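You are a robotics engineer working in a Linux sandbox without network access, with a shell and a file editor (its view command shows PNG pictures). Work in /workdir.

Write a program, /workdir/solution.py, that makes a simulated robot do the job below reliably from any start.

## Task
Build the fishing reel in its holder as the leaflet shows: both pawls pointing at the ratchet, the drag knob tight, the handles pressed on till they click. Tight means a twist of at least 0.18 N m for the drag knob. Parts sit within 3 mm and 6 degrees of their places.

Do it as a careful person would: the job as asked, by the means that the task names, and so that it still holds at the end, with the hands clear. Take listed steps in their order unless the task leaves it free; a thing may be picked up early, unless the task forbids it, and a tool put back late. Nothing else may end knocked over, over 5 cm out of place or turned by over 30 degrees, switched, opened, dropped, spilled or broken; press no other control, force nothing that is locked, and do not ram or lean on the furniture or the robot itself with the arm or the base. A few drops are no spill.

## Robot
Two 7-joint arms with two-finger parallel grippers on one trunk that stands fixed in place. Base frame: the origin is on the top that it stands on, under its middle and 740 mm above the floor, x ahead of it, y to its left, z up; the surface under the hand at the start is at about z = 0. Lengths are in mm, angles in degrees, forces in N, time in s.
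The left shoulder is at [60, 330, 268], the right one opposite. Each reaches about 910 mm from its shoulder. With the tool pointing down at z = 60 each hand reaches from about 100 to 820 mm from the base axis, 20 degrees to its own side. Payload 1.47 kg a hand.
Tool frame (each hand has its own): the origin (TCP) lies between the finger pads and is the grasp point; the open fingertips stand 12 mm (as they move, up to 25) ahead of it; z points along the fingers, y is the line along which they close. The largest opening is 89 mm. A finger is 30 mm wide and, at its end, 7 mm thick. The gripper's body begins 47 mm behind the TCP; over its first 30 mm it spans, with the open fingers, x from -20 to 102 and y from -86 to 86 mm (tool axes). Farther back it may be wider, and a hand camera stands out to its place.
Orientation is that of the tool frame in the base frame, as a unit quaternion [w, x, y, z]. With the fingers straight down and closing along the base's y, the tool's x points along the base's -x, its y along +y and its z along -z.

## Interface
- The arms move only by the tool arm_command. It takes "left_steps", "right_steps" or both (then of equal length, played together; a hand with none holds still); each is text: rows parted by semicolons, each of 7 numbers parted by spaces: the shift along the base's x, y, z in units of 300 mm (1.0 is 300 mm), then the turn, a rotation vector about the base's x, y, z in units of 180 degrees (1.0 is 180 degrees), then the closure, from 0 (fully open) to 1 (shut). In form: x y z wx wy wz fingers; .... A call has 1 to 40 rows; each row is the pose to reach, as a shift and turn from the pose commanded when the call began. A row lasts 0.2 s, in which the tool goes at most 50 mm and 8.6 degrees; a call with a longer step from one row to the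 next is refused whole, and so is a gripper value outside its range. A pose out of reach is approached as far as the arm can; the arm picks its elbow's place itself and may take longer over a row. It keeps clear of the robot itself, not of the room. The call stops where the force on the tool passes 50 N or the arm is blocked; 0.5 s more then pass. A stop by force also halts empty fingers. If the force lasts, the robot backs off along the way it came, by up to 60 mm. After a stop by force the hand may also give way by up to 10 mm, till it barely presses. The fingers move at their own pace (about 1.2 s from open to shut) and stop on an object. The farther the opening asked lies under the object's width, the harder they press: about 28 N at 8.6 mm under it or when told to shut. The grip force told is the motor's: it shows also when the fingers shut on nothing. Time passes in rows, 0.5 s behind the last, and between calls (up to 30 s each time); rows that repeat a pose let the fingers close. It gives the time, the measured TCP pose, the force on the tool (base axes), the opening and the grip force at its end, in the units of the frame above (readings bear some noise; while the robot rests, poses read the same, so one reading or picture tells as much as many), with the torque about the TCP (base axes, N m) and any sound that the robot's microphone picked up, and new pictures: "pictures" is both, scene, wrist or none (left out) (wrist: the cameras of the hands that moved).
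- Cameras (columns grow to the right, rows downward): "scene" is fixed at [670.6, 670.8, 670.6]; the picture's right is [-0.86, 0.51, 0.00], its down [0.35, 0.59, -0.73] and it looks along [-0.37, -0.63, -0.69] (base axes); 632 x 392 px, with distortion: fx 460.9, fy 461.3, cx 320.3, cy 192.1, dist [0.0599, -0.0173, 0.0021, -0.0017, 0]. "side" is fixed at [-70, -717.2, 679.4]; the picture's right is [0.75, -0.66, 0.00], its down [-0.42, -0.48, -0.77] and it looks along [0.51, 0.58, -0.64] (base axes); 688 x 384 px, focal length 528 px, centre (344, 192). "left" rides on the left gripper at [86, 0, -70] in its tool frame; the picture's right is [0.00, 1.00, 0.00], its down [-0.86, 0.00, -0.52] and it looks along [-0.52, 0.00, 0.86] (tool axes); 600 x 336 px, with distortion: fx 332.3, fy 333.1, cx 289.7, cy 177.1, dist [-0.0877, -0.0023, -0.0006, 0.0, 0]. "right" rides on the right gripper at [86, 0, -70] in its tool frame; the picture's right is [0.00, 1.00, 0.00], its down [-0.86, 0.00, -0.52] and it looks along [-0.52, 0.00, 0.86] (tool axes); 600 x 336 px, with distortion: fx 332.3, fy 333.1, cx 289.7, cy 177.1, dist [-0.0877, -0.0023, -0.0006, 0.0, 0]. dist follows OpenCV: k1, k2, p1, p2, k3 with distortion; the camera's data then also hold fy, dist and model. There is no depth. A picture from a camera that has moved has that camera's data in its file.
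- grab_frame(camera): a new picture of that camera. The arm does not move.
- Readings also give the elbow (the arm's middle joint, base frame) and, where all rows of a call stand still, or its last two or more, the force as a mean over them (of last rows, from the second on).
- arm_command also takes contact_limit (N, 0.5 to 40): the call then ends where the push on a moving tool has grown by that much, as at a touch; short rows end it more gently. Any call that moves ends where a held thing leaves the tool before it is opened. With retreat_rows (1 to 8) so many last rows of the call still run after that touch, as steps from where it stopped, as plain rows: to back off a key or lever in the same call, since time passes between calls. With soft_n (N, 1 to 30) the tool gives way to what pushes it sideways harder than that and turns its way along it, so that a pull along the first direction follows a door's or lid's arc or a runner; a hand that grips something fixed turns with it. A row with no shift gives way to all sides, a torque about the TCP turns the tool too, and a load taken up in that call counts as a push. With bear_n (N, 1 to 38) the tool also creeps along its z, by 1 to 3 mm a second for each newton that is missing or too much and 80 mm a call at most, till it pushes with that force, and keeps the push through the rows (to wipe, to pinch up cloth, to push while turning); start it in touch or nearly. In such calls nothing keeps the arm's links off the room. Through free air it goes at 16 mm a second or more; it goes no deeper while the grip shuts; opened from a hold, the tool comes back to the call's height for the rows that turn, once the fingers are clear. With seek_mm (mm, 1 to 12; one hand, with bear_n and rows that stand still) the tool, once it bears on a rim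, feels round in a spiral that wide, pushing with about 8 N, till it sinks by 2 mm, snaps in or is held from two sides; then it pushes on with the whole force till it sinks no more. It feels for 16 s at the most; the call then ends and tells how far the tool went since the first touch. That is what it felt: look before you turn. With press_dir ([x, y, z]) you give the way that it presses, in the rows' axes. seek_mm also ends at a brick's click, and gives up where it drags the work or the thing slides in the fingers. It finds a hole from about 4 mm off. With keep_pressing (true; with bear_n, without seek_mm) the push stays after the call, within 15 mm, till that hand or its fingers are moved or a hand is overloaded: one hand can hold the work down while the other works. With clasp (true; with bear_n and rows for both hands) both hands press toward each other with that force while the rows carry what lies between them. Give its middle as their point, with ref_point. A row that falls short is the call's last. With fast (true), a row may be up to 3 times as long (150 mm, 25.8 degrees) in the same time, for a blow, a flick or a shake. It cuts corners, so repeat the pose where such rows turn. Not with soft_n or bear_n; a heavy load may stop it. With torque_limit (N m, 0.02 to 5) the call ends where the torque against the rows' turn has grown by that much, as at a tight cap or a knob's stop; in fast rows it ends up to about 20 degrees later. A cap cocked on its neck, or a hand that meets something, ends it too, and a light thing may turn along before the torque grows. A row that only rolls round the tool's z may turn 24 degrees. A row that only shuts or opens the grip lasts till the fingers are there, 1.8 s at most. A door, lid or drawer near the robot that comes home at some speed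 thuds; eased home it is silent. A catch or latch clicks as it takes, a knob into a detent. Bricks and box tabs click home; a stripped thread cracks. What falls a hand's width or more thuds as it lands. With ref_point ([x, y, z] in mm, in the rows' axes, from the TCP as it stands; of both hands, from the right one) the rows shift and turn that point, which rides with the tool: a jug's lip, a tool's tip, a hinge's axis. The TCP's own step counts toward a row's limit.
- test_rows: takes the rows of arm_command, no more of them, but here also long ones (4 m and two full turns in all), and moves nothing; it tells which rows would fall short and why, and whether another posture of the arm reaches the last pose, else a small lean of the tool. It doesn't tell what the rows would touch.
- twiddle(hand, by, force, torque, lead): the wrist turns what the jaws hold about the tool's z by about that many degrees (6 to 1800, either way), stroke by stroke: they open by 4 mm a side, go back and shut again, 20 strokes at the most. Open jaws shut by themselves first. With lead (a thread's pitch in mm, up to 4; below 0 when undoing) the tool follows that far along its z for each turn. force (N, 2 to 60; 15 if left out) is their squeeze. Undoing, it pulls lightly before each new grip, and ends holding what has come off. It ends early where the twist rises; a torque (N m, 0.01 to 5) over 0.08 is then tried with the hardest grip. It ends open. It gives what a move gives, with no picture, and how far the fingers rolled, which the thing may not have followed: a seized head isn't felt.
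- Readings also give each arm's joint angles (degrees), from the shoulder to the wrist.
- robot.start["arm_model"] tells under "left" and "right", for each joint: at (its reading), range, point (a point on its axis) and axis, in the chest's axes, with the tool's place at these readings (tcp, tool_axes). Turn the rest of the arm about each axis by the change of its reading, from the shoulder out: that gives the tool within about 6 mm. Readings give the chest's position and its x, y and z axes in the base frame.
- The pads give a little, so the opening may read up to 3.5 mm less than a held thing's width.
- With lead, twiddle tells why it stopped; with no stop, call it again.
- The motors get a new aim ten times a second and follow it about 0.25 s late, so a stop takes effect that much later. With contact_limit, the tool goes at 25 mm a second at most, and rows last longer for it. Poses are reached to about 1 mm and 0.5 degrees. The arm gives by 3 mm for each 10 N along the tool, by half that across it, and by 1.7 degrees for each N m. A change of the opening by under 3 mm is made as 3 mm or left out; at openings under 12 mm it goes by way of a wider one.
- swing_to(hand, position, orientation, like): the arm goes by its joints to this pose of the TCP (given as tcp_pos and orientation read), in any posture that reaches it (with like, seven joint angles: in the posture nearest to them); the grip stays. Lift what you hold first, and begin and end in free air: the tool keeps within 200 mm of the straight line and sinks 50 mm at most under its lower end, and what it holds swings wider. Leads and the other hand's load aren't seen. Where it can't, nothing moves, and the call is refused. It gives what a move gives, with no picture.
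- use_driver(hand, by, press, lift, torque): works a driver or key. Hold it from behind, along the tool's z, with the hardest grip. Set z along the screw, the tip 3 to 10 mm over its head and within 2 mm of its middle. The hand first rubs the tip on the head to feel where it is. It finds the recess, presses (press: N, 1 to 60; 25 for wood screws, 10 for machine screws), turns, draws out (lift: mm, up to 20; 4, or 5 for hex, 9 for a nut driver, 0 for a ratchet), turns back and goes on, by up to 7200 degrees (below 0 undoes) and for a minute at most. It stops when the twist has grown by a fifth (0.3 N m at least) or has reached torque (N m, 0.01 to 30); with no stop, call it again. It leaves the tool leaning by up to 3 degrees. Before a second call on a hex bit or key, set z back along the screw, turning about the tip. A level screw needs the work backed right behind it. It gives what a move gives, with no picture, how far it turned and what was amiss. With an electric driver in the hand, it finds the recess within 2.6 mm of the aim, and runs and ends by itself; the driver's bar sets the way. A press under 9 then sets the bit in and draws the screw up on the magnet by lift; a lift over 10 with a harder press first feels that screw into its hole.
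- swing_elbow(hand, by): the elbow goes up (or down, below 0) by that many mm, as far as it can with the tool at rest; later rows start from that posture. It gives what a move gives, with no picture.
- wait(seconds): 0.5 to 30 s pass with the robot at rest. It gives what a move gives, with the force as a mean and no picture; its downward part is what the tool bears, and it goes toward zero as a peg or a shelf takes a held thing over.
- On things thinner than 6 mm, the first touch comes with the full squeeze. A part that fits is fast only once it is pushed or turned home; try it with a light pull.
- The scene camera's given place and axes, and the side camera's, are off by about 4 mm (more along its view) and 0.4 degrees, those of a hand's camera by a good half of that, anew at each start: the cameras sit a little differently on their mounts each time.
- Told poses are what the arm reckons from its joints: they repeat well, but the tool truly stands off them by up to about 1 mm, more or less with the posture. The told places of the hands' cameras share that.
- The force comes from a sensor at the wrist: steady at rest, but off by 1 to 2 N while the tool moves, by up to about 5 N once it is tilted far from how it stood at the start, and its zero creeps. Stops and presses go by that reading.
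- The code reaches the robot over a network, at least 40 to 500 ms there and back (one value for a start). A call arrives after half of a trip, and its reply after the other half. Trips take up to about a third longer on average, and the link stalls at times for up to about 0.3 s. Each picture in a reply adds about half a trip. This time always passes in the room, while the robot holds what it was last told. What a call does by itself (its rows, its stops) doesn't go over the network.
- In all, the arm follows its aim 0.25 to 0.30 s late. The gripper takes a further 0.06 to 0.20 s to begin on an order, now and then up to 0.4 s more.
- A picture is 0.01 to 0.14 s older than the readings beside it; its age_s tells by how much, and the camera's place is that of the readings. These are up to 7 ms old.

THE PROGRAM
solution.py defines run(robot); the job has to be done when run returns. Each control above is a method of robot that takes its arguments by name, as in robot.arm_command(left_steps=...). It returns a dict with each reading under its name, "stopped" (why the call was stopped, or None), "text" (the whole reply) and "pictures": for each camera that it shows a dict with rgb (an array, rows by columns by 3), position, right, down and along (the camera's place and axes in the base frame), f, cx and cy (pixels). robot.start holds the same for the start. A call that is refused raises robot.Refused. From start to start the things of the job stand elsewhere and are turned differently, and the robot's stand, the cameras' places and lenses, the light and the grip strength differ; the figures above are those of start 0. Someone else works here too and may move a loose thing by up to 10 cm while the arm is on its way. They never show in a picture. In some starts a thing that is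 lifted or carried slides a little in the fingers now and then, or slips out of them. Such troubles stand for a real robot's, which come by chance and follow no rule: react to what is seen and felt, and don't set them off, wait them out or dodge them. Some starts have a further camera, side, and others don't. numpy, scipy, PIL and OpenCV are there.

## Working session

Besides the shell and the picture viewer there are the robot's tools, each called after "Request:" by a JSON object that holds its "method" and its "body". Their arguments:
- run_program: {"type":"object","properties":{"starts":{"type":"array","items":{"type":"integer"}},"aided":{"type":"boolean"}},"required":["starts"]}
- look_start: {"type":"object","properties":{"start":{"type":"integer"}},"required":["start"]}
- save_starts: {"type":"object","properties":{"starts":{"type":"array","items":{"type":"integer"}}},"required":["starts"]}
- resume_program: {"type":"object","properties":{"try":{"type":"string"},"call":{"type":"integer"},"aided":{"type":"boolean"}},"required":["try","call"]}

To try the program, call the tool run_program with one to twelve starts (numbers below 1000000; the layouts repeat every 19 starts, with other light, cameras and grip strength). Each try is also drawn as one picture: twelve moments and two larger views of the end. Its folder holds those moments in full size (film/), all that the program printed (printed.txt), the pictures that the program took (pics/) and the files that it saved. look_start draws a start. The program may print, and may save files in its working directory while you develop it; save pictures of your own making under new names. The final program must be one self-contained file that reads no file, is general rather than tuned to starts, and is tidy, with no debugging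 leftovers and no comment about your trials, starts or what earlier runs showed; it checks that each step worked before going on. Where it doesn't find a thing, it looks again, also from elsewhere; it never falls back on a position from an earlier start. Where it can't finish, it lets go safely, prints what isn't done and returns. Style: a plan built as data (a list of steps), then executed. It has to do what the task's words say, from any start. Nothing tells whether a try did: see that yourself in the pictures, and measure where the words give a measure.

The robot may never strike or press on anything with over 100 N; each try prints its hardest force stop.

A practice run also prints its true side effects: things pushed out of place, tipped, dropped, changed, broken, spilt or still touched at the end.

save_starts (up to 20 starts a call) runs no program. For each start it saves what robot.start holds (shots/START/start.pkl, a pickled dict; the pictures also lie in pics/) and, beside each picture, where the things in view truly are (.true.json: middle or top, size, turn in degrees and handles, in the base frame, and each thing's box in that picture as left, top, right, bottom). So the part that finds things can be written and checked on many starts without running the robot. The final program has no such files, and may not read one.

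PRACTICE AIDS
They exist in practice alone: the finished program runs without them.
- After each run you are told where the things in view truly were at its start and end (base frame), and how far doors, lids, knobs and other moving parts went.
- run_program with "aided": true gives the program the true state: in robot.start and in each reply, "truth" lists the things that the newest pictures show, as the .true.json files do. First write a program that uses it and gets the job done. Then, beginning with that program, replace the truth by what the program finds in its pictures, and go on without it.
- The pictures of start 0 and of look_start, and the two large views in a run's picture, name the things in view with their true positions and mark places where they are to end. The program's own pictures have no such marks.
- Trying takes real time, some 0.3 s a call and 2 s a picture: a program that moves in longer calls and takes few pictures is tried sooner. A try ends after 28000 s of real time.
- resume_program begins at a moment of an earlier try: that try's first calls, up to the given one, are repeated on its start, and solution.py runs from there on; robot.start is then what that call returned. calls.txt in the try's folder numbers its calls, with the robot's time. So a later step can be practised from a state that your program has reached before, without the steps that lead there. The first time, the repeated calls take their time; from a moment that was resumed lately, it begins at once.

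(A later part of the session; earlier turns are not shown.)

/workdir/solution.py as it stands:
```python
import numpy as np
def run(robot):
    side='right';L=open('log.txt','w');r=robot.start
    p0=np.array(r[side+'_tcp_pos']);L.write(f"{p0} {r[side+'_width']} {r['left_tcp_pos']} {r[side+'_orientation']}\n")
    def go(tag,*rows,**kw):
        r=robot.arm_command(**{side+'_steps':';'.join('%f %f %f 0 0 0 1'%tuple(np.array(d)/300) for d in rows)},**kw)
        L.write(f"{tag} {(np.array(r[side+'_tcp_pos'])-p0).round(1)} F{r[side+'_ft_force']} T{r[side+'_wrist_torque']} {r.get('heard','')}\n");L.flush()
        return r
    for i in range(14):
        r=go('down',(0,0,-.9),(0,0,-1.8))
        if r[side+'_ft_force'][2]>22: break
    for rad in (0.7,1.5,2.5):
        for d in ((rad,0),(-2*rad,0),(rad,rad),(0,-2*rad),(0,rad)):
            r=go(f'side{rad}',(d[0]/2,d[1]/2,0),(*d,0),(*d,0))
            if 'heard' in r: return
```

```bash
cd /workdir && wc -l src/*.py && cat dev/build.sh && cat src/a_base.py src/b_shapes.py
```

```text
   86 src/a_base.py
  224 src/b_shapes.py
  103 src/c_kin.py
  251 src/d_vision.py
  264 src/e_arm.py
  276 src/f_job.py
  280 src/g_plan.py
   44 src/z_dev.py
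 1528 total
#!/bin/bash
cd /workdir
if [ "$1" = final ]; then cat src/[a-y]_*.py | grep -v '^ *note(' > solution.py; else cat src/[a-z]_*.py > solution.py; fi
python3 -m py_compile solution.py && wc -l solution.py
"""Builds the fishing reel in its holder, as the leaflet shows.

Units are mm, degrees, N and N m. Poses are 4 x 4 matrices in the base frame.
The job is the list PLAN at the end of this file; run() works through it.
"""
from dataclasses import dataclass

import cv2
import numpy as np
from scipy.ndimage import gaussian_filter1d
from scipy.sparse.csgraph import dijkstra
from scipy.spatial.transform import Rotation

inv = np.linalg.inv
norm = np.linalg.norm


class Trouble(Exception):
    """Something did not go as it should; the step at hand may be tried again."""


class NoWay(Trouble):
    """An arm cannot get to where it was to go."""


# ---------------------------------------------------------------- poses

def shift(x=0.0, y=0.0, z=0.0):
    T = np.eye(4)
    T[:3, 3] = x, y, z
    return T


def turn(x=0.0, y=0.0, z=0.0):
    """The turn by a rotation vector."""
    T = np.eye(4)
    T[:3, :3] = Rotation.from_rotvec([x, y, z], degrees=True).as_matrix()
    return T


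def flat(x, y, z=0.0, yaw=0.0):
    return shift(x, y, z) @ turn(z=yaw)


def nudge(step):
    """The pose for three shifts followed by a rotation vector."""
    return shift(*step[:3]) @ turn(*step[3:])


def pointing(point, head, lean=0.0):
    """The tool at a point, fingers down, with its camera toward the heading.

    A positive lean tips the wrist over to the camera's side.
    """
    return flat(*point, head) @ turn(y=lean) @ turn(x=180)


def apply(T, points):
    return np.asarray(points, float) @ T[:3, :3].T + T[:3, 3]


def rotvec(T):
    return Rotation.from_matrix(T[..., :3, :3]).as_rotvec(degrees=True)


def yaw_of(T):
    return np.degrees(np.arctan2(T[1, 0], T[0, 0]))


def heading_of(tool):
    return np.degrees(np.arctan2(tool[0, 1], -tool[1, 1]))


def tilt_of(T):
    return np.degrees(np.arccos(np.clip(T[2, 2], -1, 1)))


def wrap(angle, period=360):
    return (angle + period / 2) % period - period / 2


def polar(radius, angle):
    angle = np.radians(angle)
    return np.stack([radius * np.cos(angle), radius * np.sin(angle)], -1)


# ---------------------------------------------------------------- shapes

def circle(x, y, radius, z):
    """Points along a level circle and the tangents there."""
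    count = int(np.clip(4 * radius, 12, 96))
    angles = (np.arange(count) + 0.5) * 360 / count
    return (np.c_[polar(radius, angles) + (x, y), np.full(count, z)],
            np.c_[polar(1, angles + 90), np.zeros(count)])


def segment(start, end):
    """Points along a straight edge and the tangents there."""
    span = np.subtract(end, start)
    count = int(np.clip(norm(span) / 1.5, 1, 24))
    steps = (np.arange(count)[:, None] + 0.5) / count
    return start + steps * span, np.tile(span / norm(span), (count, 1))


def rectangle(x0, x1, y0, y1):
    return [(x0, y0), (x1, y0), (x1, y1), (x0, y1)]


class Turned:
    """A solid of revolution about an upright axis; its profile is (radius, height) from the bottom up."""

    def __init__(self, profile, at=(0, 0), bore=0.0, smooth=()):
        self.radii, self.heights = np.array(profile, float).T
        self.at, self.bore = np.array(at, float), bore
        self.low, self.high = self.heights[0], self.heights[-1]
        self.rings = [circle(*at, *point) for i, point in enumerate(profile) if i not in smooth]
        if bore:
            self.rings += [circle(*at, bore, self.low), circle(*at, bore, self.high)]

    def edges(self, eye):
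        """The rims, and the flanks as they stand out for an eye at that place."""
        edges = list(self.rings)
        away = eye[:2] - self.at
        toward = np.degrees(np.arctan2(away[1], away[0]))
        for r0, r1, z0, z1 in zip(self.radii, self.radii[1:], self.heights, self.heights[1:]):
            if z1 - z0 >= 2:
                cosine = (r0 + (r1 - r0) / (z1 - z0) * (eye[2] - z0)) / max(norm(away), 1e-6)
                if abs(cosine) < 1:
                    for angle in toward + np.array([-1, 1]) * np.degrees(np.arccos(cosine)):
                        edges.append(segment(np.r_[self.at + polar(r0, angle), z0],
                                             np.r_[self.at + polar(r1, angle), z1]))
        return edges

    def holds(self, points):
        """Which points lie inside, by a little."""
        out = np.hypot(points[:, 0] - self.at[0], points[:, 1] - self.at[1])
        z = points[:, 2]
        return ((z > self.low + 0.2) & (z < self.high - 0.2) & (out > (self.bore + 0.25 if self.bore else -1))
                & (out < np.interp(z, self.heights, self.radii) - 0.25))

    def gap(self, points):
        out = norm(points[..., :2] - self.at, axis=-1)
        out = np.maximum(out - self.radii.max(), self.bore - out)
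        return box_gap(out, np.maximum(points[..., 2] - self.high, self.low - points[..., 2]))

    def slabs(self):
        """Clouds of points whose convex hulls make up the solid."""
        rings = [np.c_[self.at + polar(r, np.arange(0, 360, 15)), np.full(24, z)]
                 for r, z in zip(self.radii, self.heights)]
        return [np.vstack(pair) for pair in zip(rings, rings[1:])]


class Prism:
    """An upright prism over any outline."""

    def __init__(self, outline, low, high):
        self.outline, self.low, self.high = np.array(outline, float), low, high
        self.corner = self.outline.min(0)
        self.size = self.outline.max(0) - self.corner
        self.sides = list(zip(self.outline, np.roll(self.outline, -1, 0)))
        self.rims = [segment(np.r_[a, z], np.r_[b, z]) for a, b in self.sides for z in (low, high)]
        plan = np.zeros((np.ceil(self.size * 8).astype(int) + 1)[::-1], np.uint8)
        cv2.fillPoly(plan, [np.round((self.outline - self.corner) * 8).astype(np.int32)], 1)
        self.plan = cv2.erode(plan, np.ones((5, 5)), borderValue=0) > 0

    def edges(self, eye):
        return self.rims

    def holds(self, points):
        cells = (points[:, :2] - self.corner) * 8
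        inside = ((points[:, 2] > self.low + 0.2) & (points[:, 2] < self.high - 0.2)
                  & (cells > 0).all(1) & (cells < self.size * 8).all(1))
        column, row = np.round(cells[inside]).astype(int).T
        inside[inside] = self.plan[row, column]
        return inside

    def gap(self, points):
        out = np.abs(points[..., :2] - self.corner - self.size / 2) - self.size / 2
        return box_gap(box_gap(out[..., 0], out[..., 1]),
                       np.maximum(points[..., 2] - self.high, self.low - points[..., 2]))

    def slabs(self):
        return [np.array([(*point, z) for point in self.outline for z in (self.low, self.high)])]


def box_gap(a, b):
    return np.hypot(np.maximum(a, 0), np.maximum(b, 0)) + np.minimum(np.maximum(a, b), 0)


class Shape:
    """Solids, circles (x, y, radius, z) that are marked on them, and plainer solids to keep clear of."""

    def __init__(self, *solids, marks=(), bulk=()):
        self.solids = solids
        self.bulk = bulk or solids
        self.marks = [circle(*mark) for mark in marks]
        self.slabs = [slab for solid in solids for slab in solid.slabs()]
        self.cloud = np.vstack(self.slabs)
        self.height = self.cloud[:, 2].max()
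        self.radius = norm(self.cloud[:, :2], axis=1).max()
        self.middle = np.array([0, 0, self.height / 2])

    def edges(self, eye):
        edges = self.marks + [edge for solid in self.solids for edge in solid.edges(eye)]
        return np.vstack([edge[0] for edge in edges]), np.vstack([edge[1] for edge in edges])

    def holds(self, points):
        inside = (points[:, 2] < self.height) & (np.abs(points[:, :2]).max(1) < self.radius) & (points[:, 2] > 0)
        near = points[inside]
        inside[inside] = np.any([solid.holds(near) for solid in self.solids], 0)
        return inside

    def gap(self, points):
        return np.min([solid.gap(points) for solid in self.bulk], 0)


def star(radii, lobes):
    return polar(np.tile(radii, lobes), np.linspace(0, 360, lobes * len(radii), endpoint=False))


def arc(inner, outer):
    """The outline of the holder's ring, which is open toward -x."""
    angles = np.linspace(-169, 169, 17)
    return np.vstack([polar(outer, angles), polar(inner, angles[::-1])])


@dataclass(frozen=True, eq=False)
class Kind:
    """A sort of thing: its shape, how it can lie, and how it is gripped when it stands upright."""
    name: str
    shape: Shape
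    period: float = 0                   # it looks the same after this turn; 0 if it is round
    width: float = 0.0                  # between the fingers
    tips: float = 0.0                   # the fingertips' height over its bottom
    heads: range = range(0, 360, 15)    # the hand's headings on it
    round_from: float = 0.0             # the height from which any heading would do
    tilts: tuple = (0,)                 # the tilts at which it comes to rest

    def rests(self, step):
        """Its poses at rest on the table with its middle over the origin: a list of turns for each tilt."""
        for tilt in self.tilts:
            pose = turn(y=tilt) @ shift(*-self.shape.middle)
            pose = shift(z=-apply(pose, self.shape.cloud)[:, 2].min()) @ pose
            period = 360 if tilt % 180 else self.period
            yield [turn(z=yaw) @ pose for yaw in (np.arange(0, period, min(step, period / 2)) if period else [0])]


HOLDER = Kind("holder", Shape(
    Prism(rectangle(-94.35, 79.3, -84.35, 84.35), 0, 15),
    Prism(arc(59.6, 66.8), 16, 24), Prism(arc(56.55, 60.6), 16, 20),
    marks=[(x, y, 4.3, 17.1) for x in (-81.75, 66.7) for y in (-71.75, 71.75)],
    bulk=[Prism(rectangle(-95, 80, -85, 85), 0, 17), Turned([(67, 16), (67, 24)], bore=55.5)]), period=360)
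LEAFLET = Kind("leaflet", Shape(
    *[Prism(rectangle(z / 2 - 96.5, 96.5, -210, 210), z, z + 33) for z in range(0, 264, 33)]), period=360)
BOARD = Kind("peg board", Shape(
    Prism(rectangle(-65, 65, -28, 28), 0, 10),
    *[Turned([(3.5, 10), (3.5, 24)], (x, 0)) for x in (-35, 35)]), period=180)
STRANGER = Kind("thing not yet known", Shape(Turned([(20, 0), (20, 32)])))

FRAME = Kind("frame", Shape(
    Turned([(54.8, 0), (54.8, 15.8)], bore=51.4), Turned([(51.4, 0), (51.4, 4)]),
    Turned([(4.95, 4), (4.95, 62), (4.15, 62.5), (4.15, 71), (3.1, 72.8)], smooth=(2, 3)),
    *[Turned([(2.45, 4), (2.45, 16.2), (1.5, 17.7)], (x, 0), smooth=(1,)) for x in (-32.4, 32.4)],
    Prism(rectangle(-8, 8, -75.3, -55), 4, 14.6), Prism(rectangle(-31.2, 31.2, -79.5, -75.3), 9.2, 27)),
    period=360, width=10, tips=35)
RATCHET = Kind("ratchet", Shape(
    Prism(star([14.2, 16.4], 22), 0, 6.5), Turned([(11, 6.5), (11, 13)], bore=5.3),
    bulk=[Turned([(16, 0), (16, 6.5)]), Turned([(11, 6.5), (11, 13)])]),
    period=360 / 22, width=22, tips=7.5)
PAWL = Kind("pawl", Shape(
    Turned([(6.9, 0), (6.9, 12)], bore=2.75), Prism([(5, -4.7), (14.8, -0.9), (14.8, 0.9), (5, 4.7)], 0, 6)),
    period=360, width=14, tips=3, heads=range(0, 360, 180), round_from=7)
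CORK = Kind("cork washer", Shape(Turned([(17.85, 0), (17.85, 5)], bore=5.4)), width=36, tips=-0.5)
SPOOL = Kind("spool", Shape(
    Turned([(51, 0), (51, 3)]), Turned([(36, 3), (36, 22)]), Turned([(51, 22), (51, 25)]),
    Turned([(12, 25), (12, 35)], bore=5.4),
    *[Turned([(2.9, 25), (2.9, 35), (1.9, 37)], (x, 0), smooth=(1,)) for x in (-40, 40)],
    marks=[(*polar(29, angle), 6.3, 25) for angle in range(30, 360, 60)]),
    period=180, width=24, tips=26.5)
BRASS = Kind("brass washer", Shape(Turned([(12.87, 0), (12.87, 4)], bore=5.4)), width=26, tips=-1)
KNOB = Kind("drag knob", Shape(
    Turned([(11, 0), (11, 4)], bore=4.2), Prism(star([13.3, 15.2, 16.0, 15.2], 8), 4, 16), marks=[(0, 0, 4.2, 16)]),
    period=45, width=31, tips=5, heads=range(0, 360, 45))
HANDLE = Kind("handle", Shape(
    Turned([(7.4, 0), (7.5, 14), (8.5, 22), (6, 26)], smooth=(1,)), marks=[(0, 0, 3, 0)]),
    width=17, tips=10, tilts=(0, 88))

SMALL = (RATCHET, PAWL, CORK, BRASS, KNOB, HANDLE)
ALIKE = {STRANGER: SMALL, FRAME: (FRAME, SPOOL), SPOOL: (FRAME, SPOOL), BOARD: (BOARD,)}     # what a glimpse may be
PEGS = [shift(x, 0, 20) for x in (-35, 35)]


@dataclass(eq=False)
class Thing:
    """One thing of a kind, at a pose."""
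    kind: Kind
    pose: np.ndarray

    @property
    def shape(self):
        return self.kind.shape

    @property
    def middle(self):
        return apply(self.pose, self.shape.middle)

    def gap(self, points):
        return self.shape.gap(apply(inv(self.pose), points))
```

```bash
cd /workdir && cat src/c_kin.py src/d_vision.py
```

```text
# ---------------------------------------------------------------- the robot's body

FULL_WIDTH = 88.9
WRIST = np.array([0, 0, -247])


def fingertip(width):
    """How far the fingertips stand ahead of the TCP at an opening."""
    return np.sqrt(55 ** 2 - (width / 2 - 9) ** 2) - 29.7


def hand_balls(width):
    """Balls (x, y, z, radius in the tool frame) that cover a hand."""
    tip, half = fingertip(width), width / 2
    balls = [(-45, 0, -90, 18), (-45, 0, -112, 18), (94, 0, -83, 24), (62, 0, -112, 18)]
    for side in (-1, 1):
        balls += [(x, side * (half + 4), tip - up, 4) for x in (-11.5, -4, 4, 11.5) for up in (4, 11)]
        balls += [(x, side * (half + 7), tip - up, 7.5) for x in (-8, 8) for up in (22, 35, 48)]
        balls += [(0, side * (half + 16), -38, 13), (0, side * (half + 28), -58, 16),
                  (0, side * 14, -85, 38), (0, side * 10, -115, 38)]
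    return np.array(balls, float)


class Chain:
    """The kinematics of one arm. All methods take stacks of postures."""

    def __init__(self, model, chest):
        self.at = np.array(model["at"], float)
        self.low, self.high = np.array(model["range"], float).T
        self.points = apply(chest, model["point"])
        self.axes = np.array(model["axis"]) @ chest[:3, :3].T
        self.axes /= norm(self.axes, axis=1, keepdims=True)
        self.twists = np.zeros((7, 4, 4))
        self.twists[:, :3, :3] = np.cross(np.eye(3), self.axes[:, None])
        self.twists[:, :3, 3] = np.cross(self.points, self.axes)
        self.tool = chest @ shift(*model["tcp"])
        self.tool[:3, :3] = chest[:3, :3] @ np.transpose(model["tool_axes"])
        self.shoulder = self.points[0]
        self.sense = np.sign(self.axes[0, 2])

    def azimuth(self, point):
        return np.degrees(np.arctan2(point[1] - self.shoulder[1], point[0] - self.shoulder[0]))

    def forward(self, joints):
        """The tool's poses, and a point and the axis of each joint."""
        angles = np.radians(joints - self.at)[..., None, None]
        links = np.eye(4) + np.sin(angles) * self.twists + (1 - np.cos(angles)) * (self.twists @ self.twists)
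        for i in range(1, 7):
            links[:, i] = links[:, i - 1] @ links[:, i]
        turns = links[..., :3, :3]
        points = (turns @ self.points[..., None])[..., 0] + links[..., :3, 3]
        return links[:, 6] @ self.tool, points, (turns @ self.axes[..., None])[..., 0]

    def solve(self, goals, seeds, margin=4):
        """Postures near the seeds that reach the goals, and which of them do."""
        joints = np.clip(seeds, self.low + margin, self.high - margin)
        for left in range(24, 0, -1):
            tools, points, axes = self.forward(joints)
            askew = np.degrees(np.cross(tools[:, :3, :3], goals[:, :3, :3], axis=1).sum(2)) / 2
            error = np.c_[goals[:, :3, 3] - tools[:, :3, 3], 3 * askew]
            J = np.concatenate([np.radians(np.cross(axes, tools[:, None, :3, 3] - points)), 3 * axes], 2)
            pull = 0.3 * (seeds - joints) * (left > 8)
            free = np.ones_like(joints)
            for _ in range(2):
                K = J * free[..., None]
                rest = error - np.einsum("nij,ni->nj", K, pull)
                gain = np.linalg.solve(K.transpose(0, 2, 1) @ K + 0.05 * np.eye(6), rest[..., None])
                step = free * pull + (K @ gain)[..., 0]
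                free = 1.0 - (((joints <= self.low + margin) & (step < 0))
                              | ((joints >= self.high - margin) & (step > 0)))
            step *= 25 / np.maximum(np.abs(step).max(1, keepdims=True), 25)
            joints = np.clip(joints + step, self.low + margin, self.high - margin)
        return joints, norm((goals - tools)[:, :3] * (100, 100, 100, 1), axis=(1, 2)) < 1.5

    def seeds(self, goal):
        """Postures to solve from: with the whole arm in one upright plane and, near the shoulder, the wrist turned over."""
        azimuth = self.azimuth(apply(goal, WRIST))
        swivel, roll = self.sense * azimuth, -self.sense * wrap(heading_of(goal) - azimuth)
        seeds = [(swivel, 0, 0, 130, 0, 50, roll)]
        if norm(goal[:2, 3] - self.shoulder[:2]) < 260:
            seeds += [(swivel + 20 * side, 0, -15 * side, 140, 170 * side, -40, wrap(roll + 180)) for side in (-1, 1)]
        return np.array(seeds)

    def balls(self, joints, width, load=()):
        """Balls that cover the upper arm, forearm, wrist, hand and its load: centres and radii."""
        tools, points, axes = self.forward(joints)
        elbow, wrist = points[:, 3], points[:, 4]
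        forearm = wrist + axes[:, 4] * np.sum((elbow - wrist) * axes[:, 4], 1, keepdims=True)
        neck = tools[:, :3, 3] + tools[:, :3, :3] @ WRIST
        centres = [points[:, 0] + t * (elbow - points[:, 0]) for t in np.linspace(0.2, 1, 5)]
        centres += [forearm + t * (wrist - forearm) for t in np.linspace(0, 1, 7)]
        centres += [neck + d * tools[:, :3, 2] for d in (0, 40, 80)]
        hand = np.vstack([hand_balls(width), np.reshape(load, (-1, 4))])
        in_room = hand[:, :3] @ tools[:, :3, :3].transpose(0, 2, 1) + tools[:, None, :3, 3]
        return np.concatenate([np.stack(centres, 1), in_room], 1), np.r_[[56] * 5, [48] * 7, [44] * 3, hand[:, 3]]


def oddness(joints):
    """How far postures are from the plain one or from that with the wrist turned over, and how near to end stops."""
    _, _, upper, elbow, fore, _, roll = np.abs(joints).T
    return upper + np.minimum(fore, 200 - fore) + 2 * np.maximum(roll - 120, 0) + 6 * np.maximum(elbow - 163, 0)


# ---------------------------------------------------------------- pictures

SIGHT_LINE = np.r_[np.arange(0.8, 20, 0.8), np.arange(20, 130, 2.0)]


class Image:
    """What views and charts share: free marks the pixels that count, foreign those that are not table."""

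    def paint(self, layer, cloud, value):
        cv2.fillConvexPoly(layer, cv2.convexHull((self.project(cloud) * 16).astype(np.int32)), value, shift=4)

    def hide(self, cloud):
        """Leaves out what lies behind the convex hull of some points."""
        self.paint(self.free, cloud, 0)

    def silhouette(self, thing, grown=0):
        layer = np.zeros_like(self.free)
        for slab in thing.shape.slabs:
            self.paint(layer, apply(thing.pose, slab), 1)
        return cv2.dilate(layer, disc(grown))

    def leave_out(self, things, grown=2):
        for thing in things:
            self.free[self.silhouette(thing, grown) > 0] = 0

    def match(self, thing, reach):
        """Slides a thing by up to reach pixels to where its silhouette stands out best; returns how well, up to 1."""
        inside = self.silhouette(thing)
        around = cv2.dilate(inside, disc(4)) - inside
        if not inside.any():
            return 0.0
        x, y, w, h = cv2.boundingRect(around)
        stencil = (inside / inside.sum() - around / around.sum())[y:y + h, x:x + w].astype(np.float32)
        evidence = np.pad((self.foreign - 0.5) * self.free, reach)[y:y + h + 2 * reach, x:x + w + 2 * reach]
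        _, score, _, best = cv2.minMaxLoc(cv2.matchTemplate(evidence.astype(np.float32), stencil, cv2.TM_CCORR))
        middle = thing.middle
        thing.pose = shift(*self.on_level(self.project(middle) + best - reach, middle[2]) - middle) @ thing.pose
        return score

    def search(self, kind, poses, reach):
        """A thing of the kind, slid from one of the poses to where it matches best, and how well it does."""
        tries = [Thing(kind, pose) for pose in poses]
        scores = [self.match(thing, reach) for thing in tries]
        return tries[np.argmax(scores)], max(scores)


def disc(radius):
    return cv2.getStructuringElement(cv2.MORPH_ELLIPSE, (2 * radius + 1, 2 * radius + 1))


def camera_pose(picture):
    pose = shift(*picture["position"])
    pose[:3, :3] = Rotation.from_matrix(np.c_[picture["right"], picture["down"], picture["along"]]).as_matrix()
    return pose


class View(Image):
    """A picture from a hand's camera. camera is its told pose on the tool, mount its true pose from the told one."""

    def __init__(self, picture, camera, mount, width):
        self.image = picture["rgb"].astype(np.float32)
        self.told = camera_pose(picture)
        self.tool = self.told @ inv(camera)
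        self.pose = self.told @ mount
        self.focal = np.array([picture["f"], picture.get("fy", picture["f"])])
        self.centre = np.array([picture["cx"], picture["cy"]])
        self.dist = np.array(picture.get("dist", np.zeros(5)), float)
        self.free = np.pad(np.ones(np.subtract(self.image.shape[:2], 6), np.uint8), 3)
        for cloud in finger_clouds(width):
            self.hide(apply(self.tool, cloud))
        self.foreign = self.unlike_table()

    @property
    def eye(self):
        return self.pose[:3, 3]

    def project(self, points):
        local = (points - self.eye) @ self.pose[:3, :3]
        x, y = np.moveaxis(local[..., :2] / np.maximum(local[..., 2:], 1.0), -1, 0)
        k1, k2, p1, p2, k3 = self.dist
        r2 = np.minimum(x * x + y * y, 2.0)
        gain = 1 + r2 * (k1 + r2 * (k2 + r2 * k3))
        bent = [x * gain + 2 * p1 * x * y + p2 * (r2 + 2 * x * x), y * gain + 2 * p2 * x * y + p1 * (r2 + 2 * y * y)]
        return np.stack(bent, -1) * self.focal + self.centre

    def paint(self, layer, cloud, value):
        """Paints the part of a cloud's hull that lies in front of the camera."""
        depth = (cloud - self.eye) @ self.pose[:3, 2] - 20
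        front = depth > 0
        share = depth[front, None, None] / (depth[front, None, None] - depth[~front, None])
        cuts = cloud[front, None] + share * (cloud[~front] - cloud[front, None])
        if front.any():
            super().paint(layer, np.vstack([cloud[front], cuts.reshape(-1, 3)]), value)

    def on_level(self, pixel, z):
        """The point at height z that shows at a pixel."""
        lens = np.array([[self.focal[0], 0, self.centre[0]], [0, self.focal[1], self.centre[1]], [0, 0, 1]])
        ray = self.pose[:3, :3] @ np.r_[cv2.undistortPoints(np.array([[pixel]], float), lens, self.dist).ravel(), 1]
        return self.eye + ray * (z - self.eye[2]) / ray[2]

    def sample(self, layer, pixels):
        """A layer's values at a two-dimensional array of pixels; zero outside the picture."""
        return cv2.remap(layer, pixels.astype(np.float32), None, cv2.INTER_LINEAR)

    def unlike_table(self):
        """0 where the table shows and 1 elsewhere: in any light, only the table has R B well over G G."""
        red, green, blue = np.moveaxis(np.log(cv2.GaussianBlur(self.image, (0, 0), 0.7) + 6), -1, 0)
        tint = red + blue - 2 * green
        usual = max(np.percentile(tint[self.free > 0], 80), 0.25)
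        nearby = cv2.morphologyEx(cv2.GaussianBlur(tint, (0, 0), 3), cv2.MORPH_CLOSE, np.ones((71, 71)))
        return np.clip((0.8 - tint / np.clip(nearby, 0.45 * usual, usual)) / 0.55, 0, 1)

    def edges(self, thing, solids):
        """The points on a thing's edges that no solids hide from this view, and their tangents, in its frame."""
        points, tangents = thing.shape.edges(apply(inv(thing.pose), self.eye))
        in_room = apply(thing.pose, points)
        seen = self.sample(self.free, self.project(in_room)[None])[0] > 0
        rays = self.eye - in_room[seen]
        rays /= norm(rays, axis=1, keepdims=True)
        march = (in_room[seen, None] + rays[:, None] * SIGHT_LINE[:, None]).reshape(-1, 3)
        hidden = np.any([other.shape.holds(apply(inv(other.pose), march)) for other in solids], 0)
        seen[seen] = ~hidden.reshape(-1, len(SIGHT_LINE)).any(1)
        return points[seen], tangents[seen]

    def across(self, points, tangents):
        """The pixels of edge points, with the directions along and across the edge."""
        pixels = self.project(points)
        along = self.project(points + 0.1 * tangents) - pixels
        along /= norm(along, axis=1, keepdims=True) + 1e-9
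        return pixels, along, along[:, ::-1] * (-1, 1)

    def snap(self, points, tangents, reach):
        """The picture's nearest edge within reach of each point: pixel, normal and strength from 0 to 1."""
        pixels, along, normal = self.across(points, tangents)
        steps = np.arange(-reach - 2, reach + 2.01, 0.5)
        line = pixels[:, None] + steps[:, None] * normal[:, None]
        profile = np.mean([self.sample(self.image, line + k * along[:, None]) for k in (-1, 0, 1)], 0)
        slope = 2 * norm(gaussian_filter1d(profile, 1.3, axis=1, order=1, mode="nearest"), axis=2)
        peak = (slope >= np.roll(slope, 1, 1)) & (slope > np.roll(slope, -1, 1)) & (np.abs(steps) <= reach)
        best = np.argmax(np.sqrt(slope * peak) * np.exp(-0.5 * (steps / (0.6 * reach)) ** 2), 1)
        best, rows = np.clip(best, 1, len(steps) - 2), np.arange(len(points))
        before, top, after = (slope[rows, best + k] for k in (-1, 0, 1))
        offset = steps[best] + 0.5 * np.clip(0.5 * (before - after) / np.minimum(before - 2 * top + after, -1e-6), -1, 1)
        contrast = top * peak[rows, best] / (profile.mean((1, 2)) + 30)
        return pixels + offset[:, None] * normal, normal, np.clip((contrast - 0.025) / 0.09, 0, 1)


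class Chart(Image):
    """The table from straight above, put together from views: a cell is foreign if none shows table there."""

    CELL = 2.5
    CORNER = np.array([-100.0, -640.0])

    def __init__(self, views):
        cells = np.stack(np.meshgrid(np.arange(360), np.arange(512)), -1)
        points = np.dstack([self.CORNER + self.CELL * cells, np.full(cells.shape[:2], 3.0)])
        self.foreign = np.ones(cells.shape[:2], np.float32)
        self.free = np.zeros(cells.shape[:2], np.uint8)
        for view in views:
            pixels = view.project(points)
            seen = view.sample(view.free * 255, pixels) == 255
            shown = view.sample(cv2.dilate(view.foreign, disc(1)), pixels)
            self.foreign[seen] = np.minimum(self.foreign, shown)[seen]
            self.free[seen] = 1
        plain = cv2.morphologyEx(self.free * (self.foreign < 0.2), cv2.MORPH_OPEN, disc(4))
        _, labels, stats, _ = cv2.connectedComponentsWithStats(plain, connectivity=4)
        self.bare = (labels == 1 + stats[1:, cv2.CC_STAT_AREA].argmax()).astype(np.uint8)
        self.table = cv2.convexHull(cv2.findNonZero(self.bare))
        self.far_edge = self.on_level(self.table[:, 0].max(0), 0)[0]

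    def project(self, points):
        return (points[..., :2] - self.CORNER) / self.CELL

    def on_level(self, cell, z):
        return np.r_[self.CORNER + self.CELL * np.asarray(cell), z]

    def specks(self):
        """The middles of patches on the table that are as small as a small part."""
        _, _, stats, middles = cv2.connectedComponentsWithStats(self.free * (self.foreign > 0.5))
        return [self.on_level(middle, 0) for (*_, w, h, area), middle in zip(stats[1:], middles[1:])
                if area * self.CELL ** 2 > 70 and max(w, h) * self.CELL < 80
                and cv2.pointPolygonTest(self.table, tuple(middle), True) > 2]


def finger_clouds(width):
    """Corners of boxes round the fingers and their links, in the tool frame."""
    tip, half = fingertip(width), width / 2
    boxes = [(16, -0.5, 8.5, tip + 0.3, tip - 60), (12, 0, 15, tip - 13, tip - 60), (16, 0, 25, tip - 44, tip - 70)]
    return [np.array([(x, side * (half + y), z) for x in (-reach, reach) for y in ys for z in (z0, z1)])
            for side in (-1, 1) for reach, *ys, z0, z1 in boxes]


def fit(views, group, leeway, fixed=(), axes=np.eye(4), reaches=(5, 3, 2, 1.5, 1.5), mount=False):
    """Moves a group of things as one till their edges lie on those in the pictures; returns the share that does.

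    leeway is the spread of three shifts and three turns along the axes, about the first thing's middle.
    Fixed things only hide others. With mount, the camera's seat on the hand is fitted too.
    """
    starts, eyes = [thing.pose for thing in group], [view.pose for view in views]
    pivot = shift(*group[0].middle - axes[:3, 3]) @ axes
    leeway = np.r_[leeway, np.repeat([3, 0.3], 3) * mount]
    active = np.flatnonzero(leeway)
    state = np.zeros(12)

    def misses(values):
        for thing, start in zip(group, starts):
            thing.pose = pivot @ nudge(values[:6]) @ inv(pivot) @ start
        for view, eye in zip(views, eyes):
            view.pose = eye @ nudge(values[6:])
        return np.concatenate([np.sum((view.project(apply(thing.pose, points)) - pixels) * normals, 1)
                               for view, thing, points, pixels, normals, _ in matches])

    for reach in reaches:
        matches = []
        for view in views:
            for thing in group:
                points, tangents = view.edges(thing, {*group, *fixed})
                if len(points):
                    found = view.snap(apply(thing.pose, points), tangents @ thing.pose[:3, :3].T, reach)
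                    matches.append((view, thing, points, *found))
        if not matches:
            return 0.0
        strength = np.concatenate([match[5] for match in matches])
        miss = misses(state)
        J = np.array([(misses(state + 0.01 * np.eye(12)[i]) - miss) / 0.01 for i in active]).T
        prior, step = leeway[active] ** -2.0, np.zeros(len(active))
        for _ in range(8):
            weight = strength / (1 + ((miss + J @ step) / (0.25 * reach)) ** 2)
            step = np.linalg.solve(J.T @ (J * weight[:, None]) + np.diag(prior),
                                   -J.T @ (weight * miss) - prior * state[active])
        state[active] += step
        met = strength * np.exp(-0.5 * (misses(state) / 0.7) ** 2)
    return met.sum() / max(len(met), 20)


def settle(view, thing, fixed=(), reaches=(5, 3, 2, 1.5, 1.5)):
    """Fits a thing that rests on something level."""
    turns = thing.kind.period or 20 < tilt_of(thing.pose) < 160
    return fit([view], [thing], (3, 3, 0, 0, 0, 10 if turns else 0), fixed, reaches=reaches)


def recognise(view, point, kinds):
    """The thing of one of the kinds that lies on the table near a point, or None."""
    tries = [Thing(kind, shift(*point[:2]) @ rest) for kind in kinds for rests in kind.rests(15) for rest in rests]
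    covers = np.array([view.match(thing, 24) for thing in tries])
    tries = [thing for thing, cover in zip(tries, covers) if cover > max(covers.max() - 0.15, 0.35)]
    scores = [settle(view, thing) * view.match(thing, 0) for thing in tries]
    note("recognise", point, ranking(tries, scores), covers.max())
    return tries[np.argmax(scores)] if tries and max(scores) > 0.36 else None
```

```bash
cd /workdir && cat src/e_arm.py
```

```text
# ---------------------------------------------------------------- the room and the arms

CARRY = 110     # height at which fingertips and loads pass over all that lies on the table
CAMERA = np.array([86.0, 0.0, -70.0])
SIGHT = np.array([-0.517, 0.0, 0.856])
TRUNK = Kind("trunk", Shape(Turned([(62, 0), (62, 120)]), Prism(rectangle(-200, 25, -28, 28), 120, 700)))
COLUMN = Kind("arm's column", Shape(Turned([(68, 0), (68, 15)]), Turned([(60, 15), (60, 340)])))
WALL = Kind("wall", Shape(Prism(rectangle(0, 20, -800, 800), 0, 900)))


class Room:
    """What is known to stand about. Things on the table are glimpsed at first, and loose once seen from close by."""

    def __init__(self):
        self.body = [Thing(TRUNK, np.eye(4))]
        self.furniture = []
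        self.glimpsed = []
        self.loose = []
        self.reel = []
        self.chart = None

    @property
    def things(self):
        return self.body + self.furniture + self.glimpsed + self.loose + self.reel

    def gap(self, centres, radii, skip=()):
        """The least gap between each set of balls and the things."""
        gaps = [thing.gap(centres) - radii for thing in self.things if thing not in skip]
        return np.min(gaps + [np.where(radii > 10, centres[..., 2] - radii, np.inf)], (0, 2))

    def free_spots(self, near, skip):
        """Places on the table with bare top all round, nearest first and well apart."""
        bare = cv2.distanceTransform(self.chart.bare, cv2.DIST_L2, 5)
        spots = np.array([(x, y, 0.0) for x in range(200, 560, 20) for y in range(-440, 441, 20)])
        column, row = self.chart.project(spots).astype(int).T
        room = np.minimum(bare[row, column] * self.chart.CELL, self.gap(spots[:, None], np.zeros(1), [skip]))
        chosen = []
        for spot in sorted(spots[room > skip.shape.radius + 35], key=lambda spot: norm(spot - near)):
            if all(norm(spot - other) > 70 for other in chosen):
                chosen.append(spot)
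        return chosen[:6]


class Arm:
    """One arm with its gripper and camera."""

    def __init__(self, robot, side, readings, room):
        self.robot, self.side, self.readings, self.room = robot, side, readings, room
        chest = shift(*readings["chest position"])
        chest[:3, :3] = np.transpose(readings["chest axes"])
        self.chain = Chain(readings["arm_model"][side], chest)
        self.outward = np.sign(self.chain.shoulder[1])
        self.column = Thing(COLUMN, shift(*self.chain.shoulder[:2]))
        self.home = pointing((150, 570 * self.outward, 330), 0)
        self.parked = self.chain.solve(self.home[None], self.chain.seeds(self.home)[:1])[0][0]
        self.other = None
        self.offset = np.zeros(3)       # from the TCP as it reads to where the camera's told place puts it
        self.aim = self.tool
        self.opening = FULL_WIDTH
        self.camera = inv(self.tool) @ camera_pose(readings["pictures"][side])
        self.mount = np.eye(4)
        self.load = None
        self.in_hand = None
        self.refused = []
        self.snapped = False
        room.body.append(self.column)

    def read(self, name):
        return np.array(self.readings[f"{self.side}_{name}"], float)

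    @property
    def tool(self):
        T = shift(*self.read("tcp_pos") + self.offset)
        T[:3, :3] = Rotation.from_quat(np.roll(self.read("orientation"), -1)).as_matrix()
        return T

    def look(self):
        """A picture, taken once the arm has come to rest."""
        self.take_reply(self.robot.wait(seconds=0.5))
        picture = self.robot.grab_frame(camera=self.side)["pictures"][self.side]
        view = View(picture, self.camera, self.mount, float(self.read("width")))
        change = 0.7 * (view.tool - self.tool)[:3, 3]
        self.offset += change
        self.aim = shift(*change) @ self.aim
        if self.load:
            self.load.pose = view.tool @ self.in_hand
        return view

    def take_reply(self, reply):
        """Notes the readings and returns why the call was stopped, if it was."""
        self.readings.update(reply)
        self.snapped |= "snap" in reply.get("heard", "")
        if reply["stopped"]:
            self.aim = self.tool
        if self.load:
            self.load.pose = self.tool @ self.in_hand
            if self.read("width") < self.load.kind.width - 5:
                lost, self.load = self.load, None
                raise Trouble(f"the {lost.kind.name} slipped out of the fingers")
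        return reply["stopped"]

    def rows(self, way, spin, count, **options):
        """Shifts and turns the tool evenly, in so many rows; returns why it was stopped, if it was."""
        calls = int(np.ceil(count / 40))
        count = int(np.ceil(count / calls))
        step = np.r_[way, spin] / calls
        text = "; ".join(" ".join(f"{value:.6f}" for value in (*step * (i + 1) / count / np.repeat([300, 180], 3),
                                                                 1 - self.opening / FULL_WIDTH)) for i in range(count))
        for _ in range(calls):
            reply = self.robot.arm_command(**{f"{self.side}_steps": text}, **options)
            self.aim = shift(*self.aim[:3, 3] + step[:3]) @ turn(*step[3:]) @ shift(*-self.aim[:3, 3]) @ self.aim
            if self.take_reply(reply):
                return reply["stopped"]
        return None

    def slide(self, pose, pace=15, **options):
        """Goes straight to a pose close by, at most pace mm a row; returns why it was stopped, if it was."""
        way, spin = pose[:3, 3] - self.aim[:3, 3], rotvec(pose @ inv(self.aim))
        return self.rows(way, spin, np.ceil(max(norm(way) / pace, norm(spin) / 6, 1)), **options)

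    def grip(self, opening):
        self.opening = min(opening, FULL_WIDTH)
        self.rows(np.zeros(3), np.zeros(3), 1)

    def headroom(self, tool):
        """How far the tool has to rise from a pose till fingertips and load are at carrying height."""
        points = [(x, 0, 25) for x in (-15, 15)]
        if self.load:
            points = np.vstack([points, apply(self.in_hand, self.load.shape.cloud)])
        return max(CARRY - apply(tool, points)[:, 2].min(), 0)

    def rise(self):
        """Goes straight up to carrying height."""
        if self.headroom(self.aim) > 3:
            self.slide(shift(z=self.headroom(self.aim)) @ self.aim)
            if self.headroom(self.tool) > 6:
                self.aim = self.tool
            if self.headroom(self.tool) > 40:
                raise NoWay("the hand was held back")

    def gap(self, joints, width, load=(), skip=()):
        """The least gap between the arm and the room or the other arm, which is given a wide berth, for each posture."""
        centres, radii = self.chain.balls(joints, width, load)
        others, sizes = self.other.chain.balls(self.other.parked[None], FULL_WIDTH)
        between = norm(centres[:, :, None] - others[:, :15], axis=3) - radii[:, None] - sizes[:15]
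        return np.min([self.room.gap(centres[:, 5:], radii[5:], skip), between.min((1, 2)) - 90,
                       (self.other.column.gap(centres) - radii).min(1) - 60,
                       (self.column.gap(centres) - radii)[:, 12:15].min(1) - 42,
                       self.room.gap(centres[:, :5], radii[:5], [self.column])], 0)

    def postures(self, tools, width, skip=()):
        """For each tool pose, the posture at carrying height over it, and a cost: inf if the way down is not clear."""
        seeds = [self.chain.seeds(tool) for tool in tools]
        owner = np.repeat(np.arange(len(tools)), list(map(len, seeds)))
        goals, joints = np.array(tools)[owner], np.vstack(seeds)
        rises = np.array([self.headroom(tool) for tool in tools])[owner]
        gaps = np.full(len(goals), 100.0)
        for _ in range(3):
            alive = np.flatnonzero(gaps > 0)
            if len(alive):
                joints[alive], reached = self.chain.solve(goals[alive], joints[alive])
                gaps[alive] = np.minimum(gaps[alive], np.where(reached, self.gap(joints[alive], width, skip=skip), -1))
                goals[:, 2, 3] += rises / 2
        costs = oddness(joints)
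        costs = np.where((gaps > 0) & (costs < 170) & (np.abs(joints[:, 6]) < 165),
                         costs + 1500 / (np.abs(gaps) + 10), np.inf)
        for posture in self.refused:
            costs += 300 * (np.abs(joints - posture).max(1) < 25)
        best = np.lexsort((costs, owner))[np.searchsorted(owner, np.arange(len(tools)))]
        return joints[best], costs[best]

    def route(self, goal):
        """Postures on a short, clear way to the goal, picked from some that are strewn about the direct one."""
        start = self.read("joint angles")
        load = np.zeros((0, 4))
        if self.load:
            load = np.insert(apply(self.in_hand, self.load.shape.cloud[::4]), 3, 4, axis=1)

        def gaps(joints):
            centres, radii = self.chain.balls(joints, self.opening, load)
            return np.minimum(self.gap(joints, self.opening, load), (centres[..., 2] - radii).min(1) - 70)

        random = np.random.default_rng(len(self.refused))
        stops = start + random.uniform(0, 1, (300, 1)) * (goal - start)
        stops += random.normal((0, -15, 0, -8, 0, 0, 0), (30, 20, 15, 15, 25, 20, 20), (300, 7))
        stops = np.clip(stops, self.chain.low + 15, np.minimum(self.chain.high - 15, 155))
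        stops = np.vstack([start, goal, stops[gaps(stops) > 45][:80]])
        needed = min(gaps(stops[:2]).min() - 2, 15)
        lengths = norm(stops[:, None] - stops, axis=2) + 60
        for _ in range(150):
            distance, onward = dijkstra(lengths, indices=1, return_predecessors=True)
            if distance[0] == np.inf:
                break
            path = [0]
            while path[-1] != 1:
                path.append(onward[path[-1]])
            blocked = [(a, b) for a, b in zip(path, path[1:]) if gaps(np.linspace(stops[a], stops[b], 30)).min() < needed]
            if not blocked:
                return stops[path[1:]]
            for a, b in blocked:
                lengths[a, b] = lengths[b, a] = np.inf
        note("no way", self.side, start, goal, needed)
        raise NoWay("there is no clear way for the arm")

    def swing(self, joints, pose=None, splits=3):
        """Goes by the joints to a posture: in two halves if the tool would swing wide or the robot finds no way."""
        start = self.read("joint angles")
        tools = self.chain.forward(np.linspace(start, joints, 9))[0]
        track = tools[:, :3, 3]
        wide = (norm(track - np.linspace(track[0], track[-1], 9), axis=1).max() > 170
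                or track[:, 2].min() < track[[0, -1], 2].min() - 35)
        pose = tools[-1] if pose is None else pose
        reply = None
        if not (wide and splits):
            quaternion = np.roll(Rotation.from_matrix(pose[:3, :3]).as_quat(), 1)
            try:
                reply = self.robot.swing_to(hand=self.side, position=(pose[:3, 3] - self.offset).tolist(),
                                            orientation=quaternion.tolist(), like=joints.tolist())
            except self.robot.Refused as refusal:
                note("refused", self.side, start, joints, refusal)
                if not splits:
                    raise NoWay(f"the arm cannot go there: {refusal}") from refusal
        if reply is None:
            self.swing((start + joints) / 2, None, splits - 1)
            self.swing(joints, pose, splits - 1)
            return
        self.aim = pose.copy()
        if self.take_reply(reply):
            raise NoWay(f"the arm was stopped on its way: {reply['stopped']}")
        note("went", self.side, joints.round(), (self.read("joint angles") - joints).round())

    def go(self, tool, joints=None):
        """Goes to a tool pose, or to carrying height over it, with the other arm out of the way."""
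        if tool is not self.home:
            self.other.park()
        pose = shift(z=self.headroom(tool)) @ tool
        if joints is None:
            (joints,), (cost,) = self.postures([pose], self.opening)
            if cost == np.inf:
                raise NoWay("a pose is out of the arm's reach")
        self.rise()
        try:
            for stop in self.route(joints)[:-1]:
                self.swing(stop)
            self.swing(joints, pose)
        except NoWay:
            self.refused.append(joints)
            raise

    @property
    def idle(self):
        return norm(self.aim[:3, 3] - self.home[:3, 3]) < 20

    def park(self):
        if not self.idle:
            self.go(self.home, self.parked)


def eyeing(point, distance, head, lean):
    """The tool's pose from which its camera has a point at that distance, a little above the picture's middle."""
    tool = pointing((0, 0, 0), head, lean)
    return shift(*point - apply(tool, CAMERA + distance * (SIGHT + (0.1, 0, 0.06)))) @ tool
```

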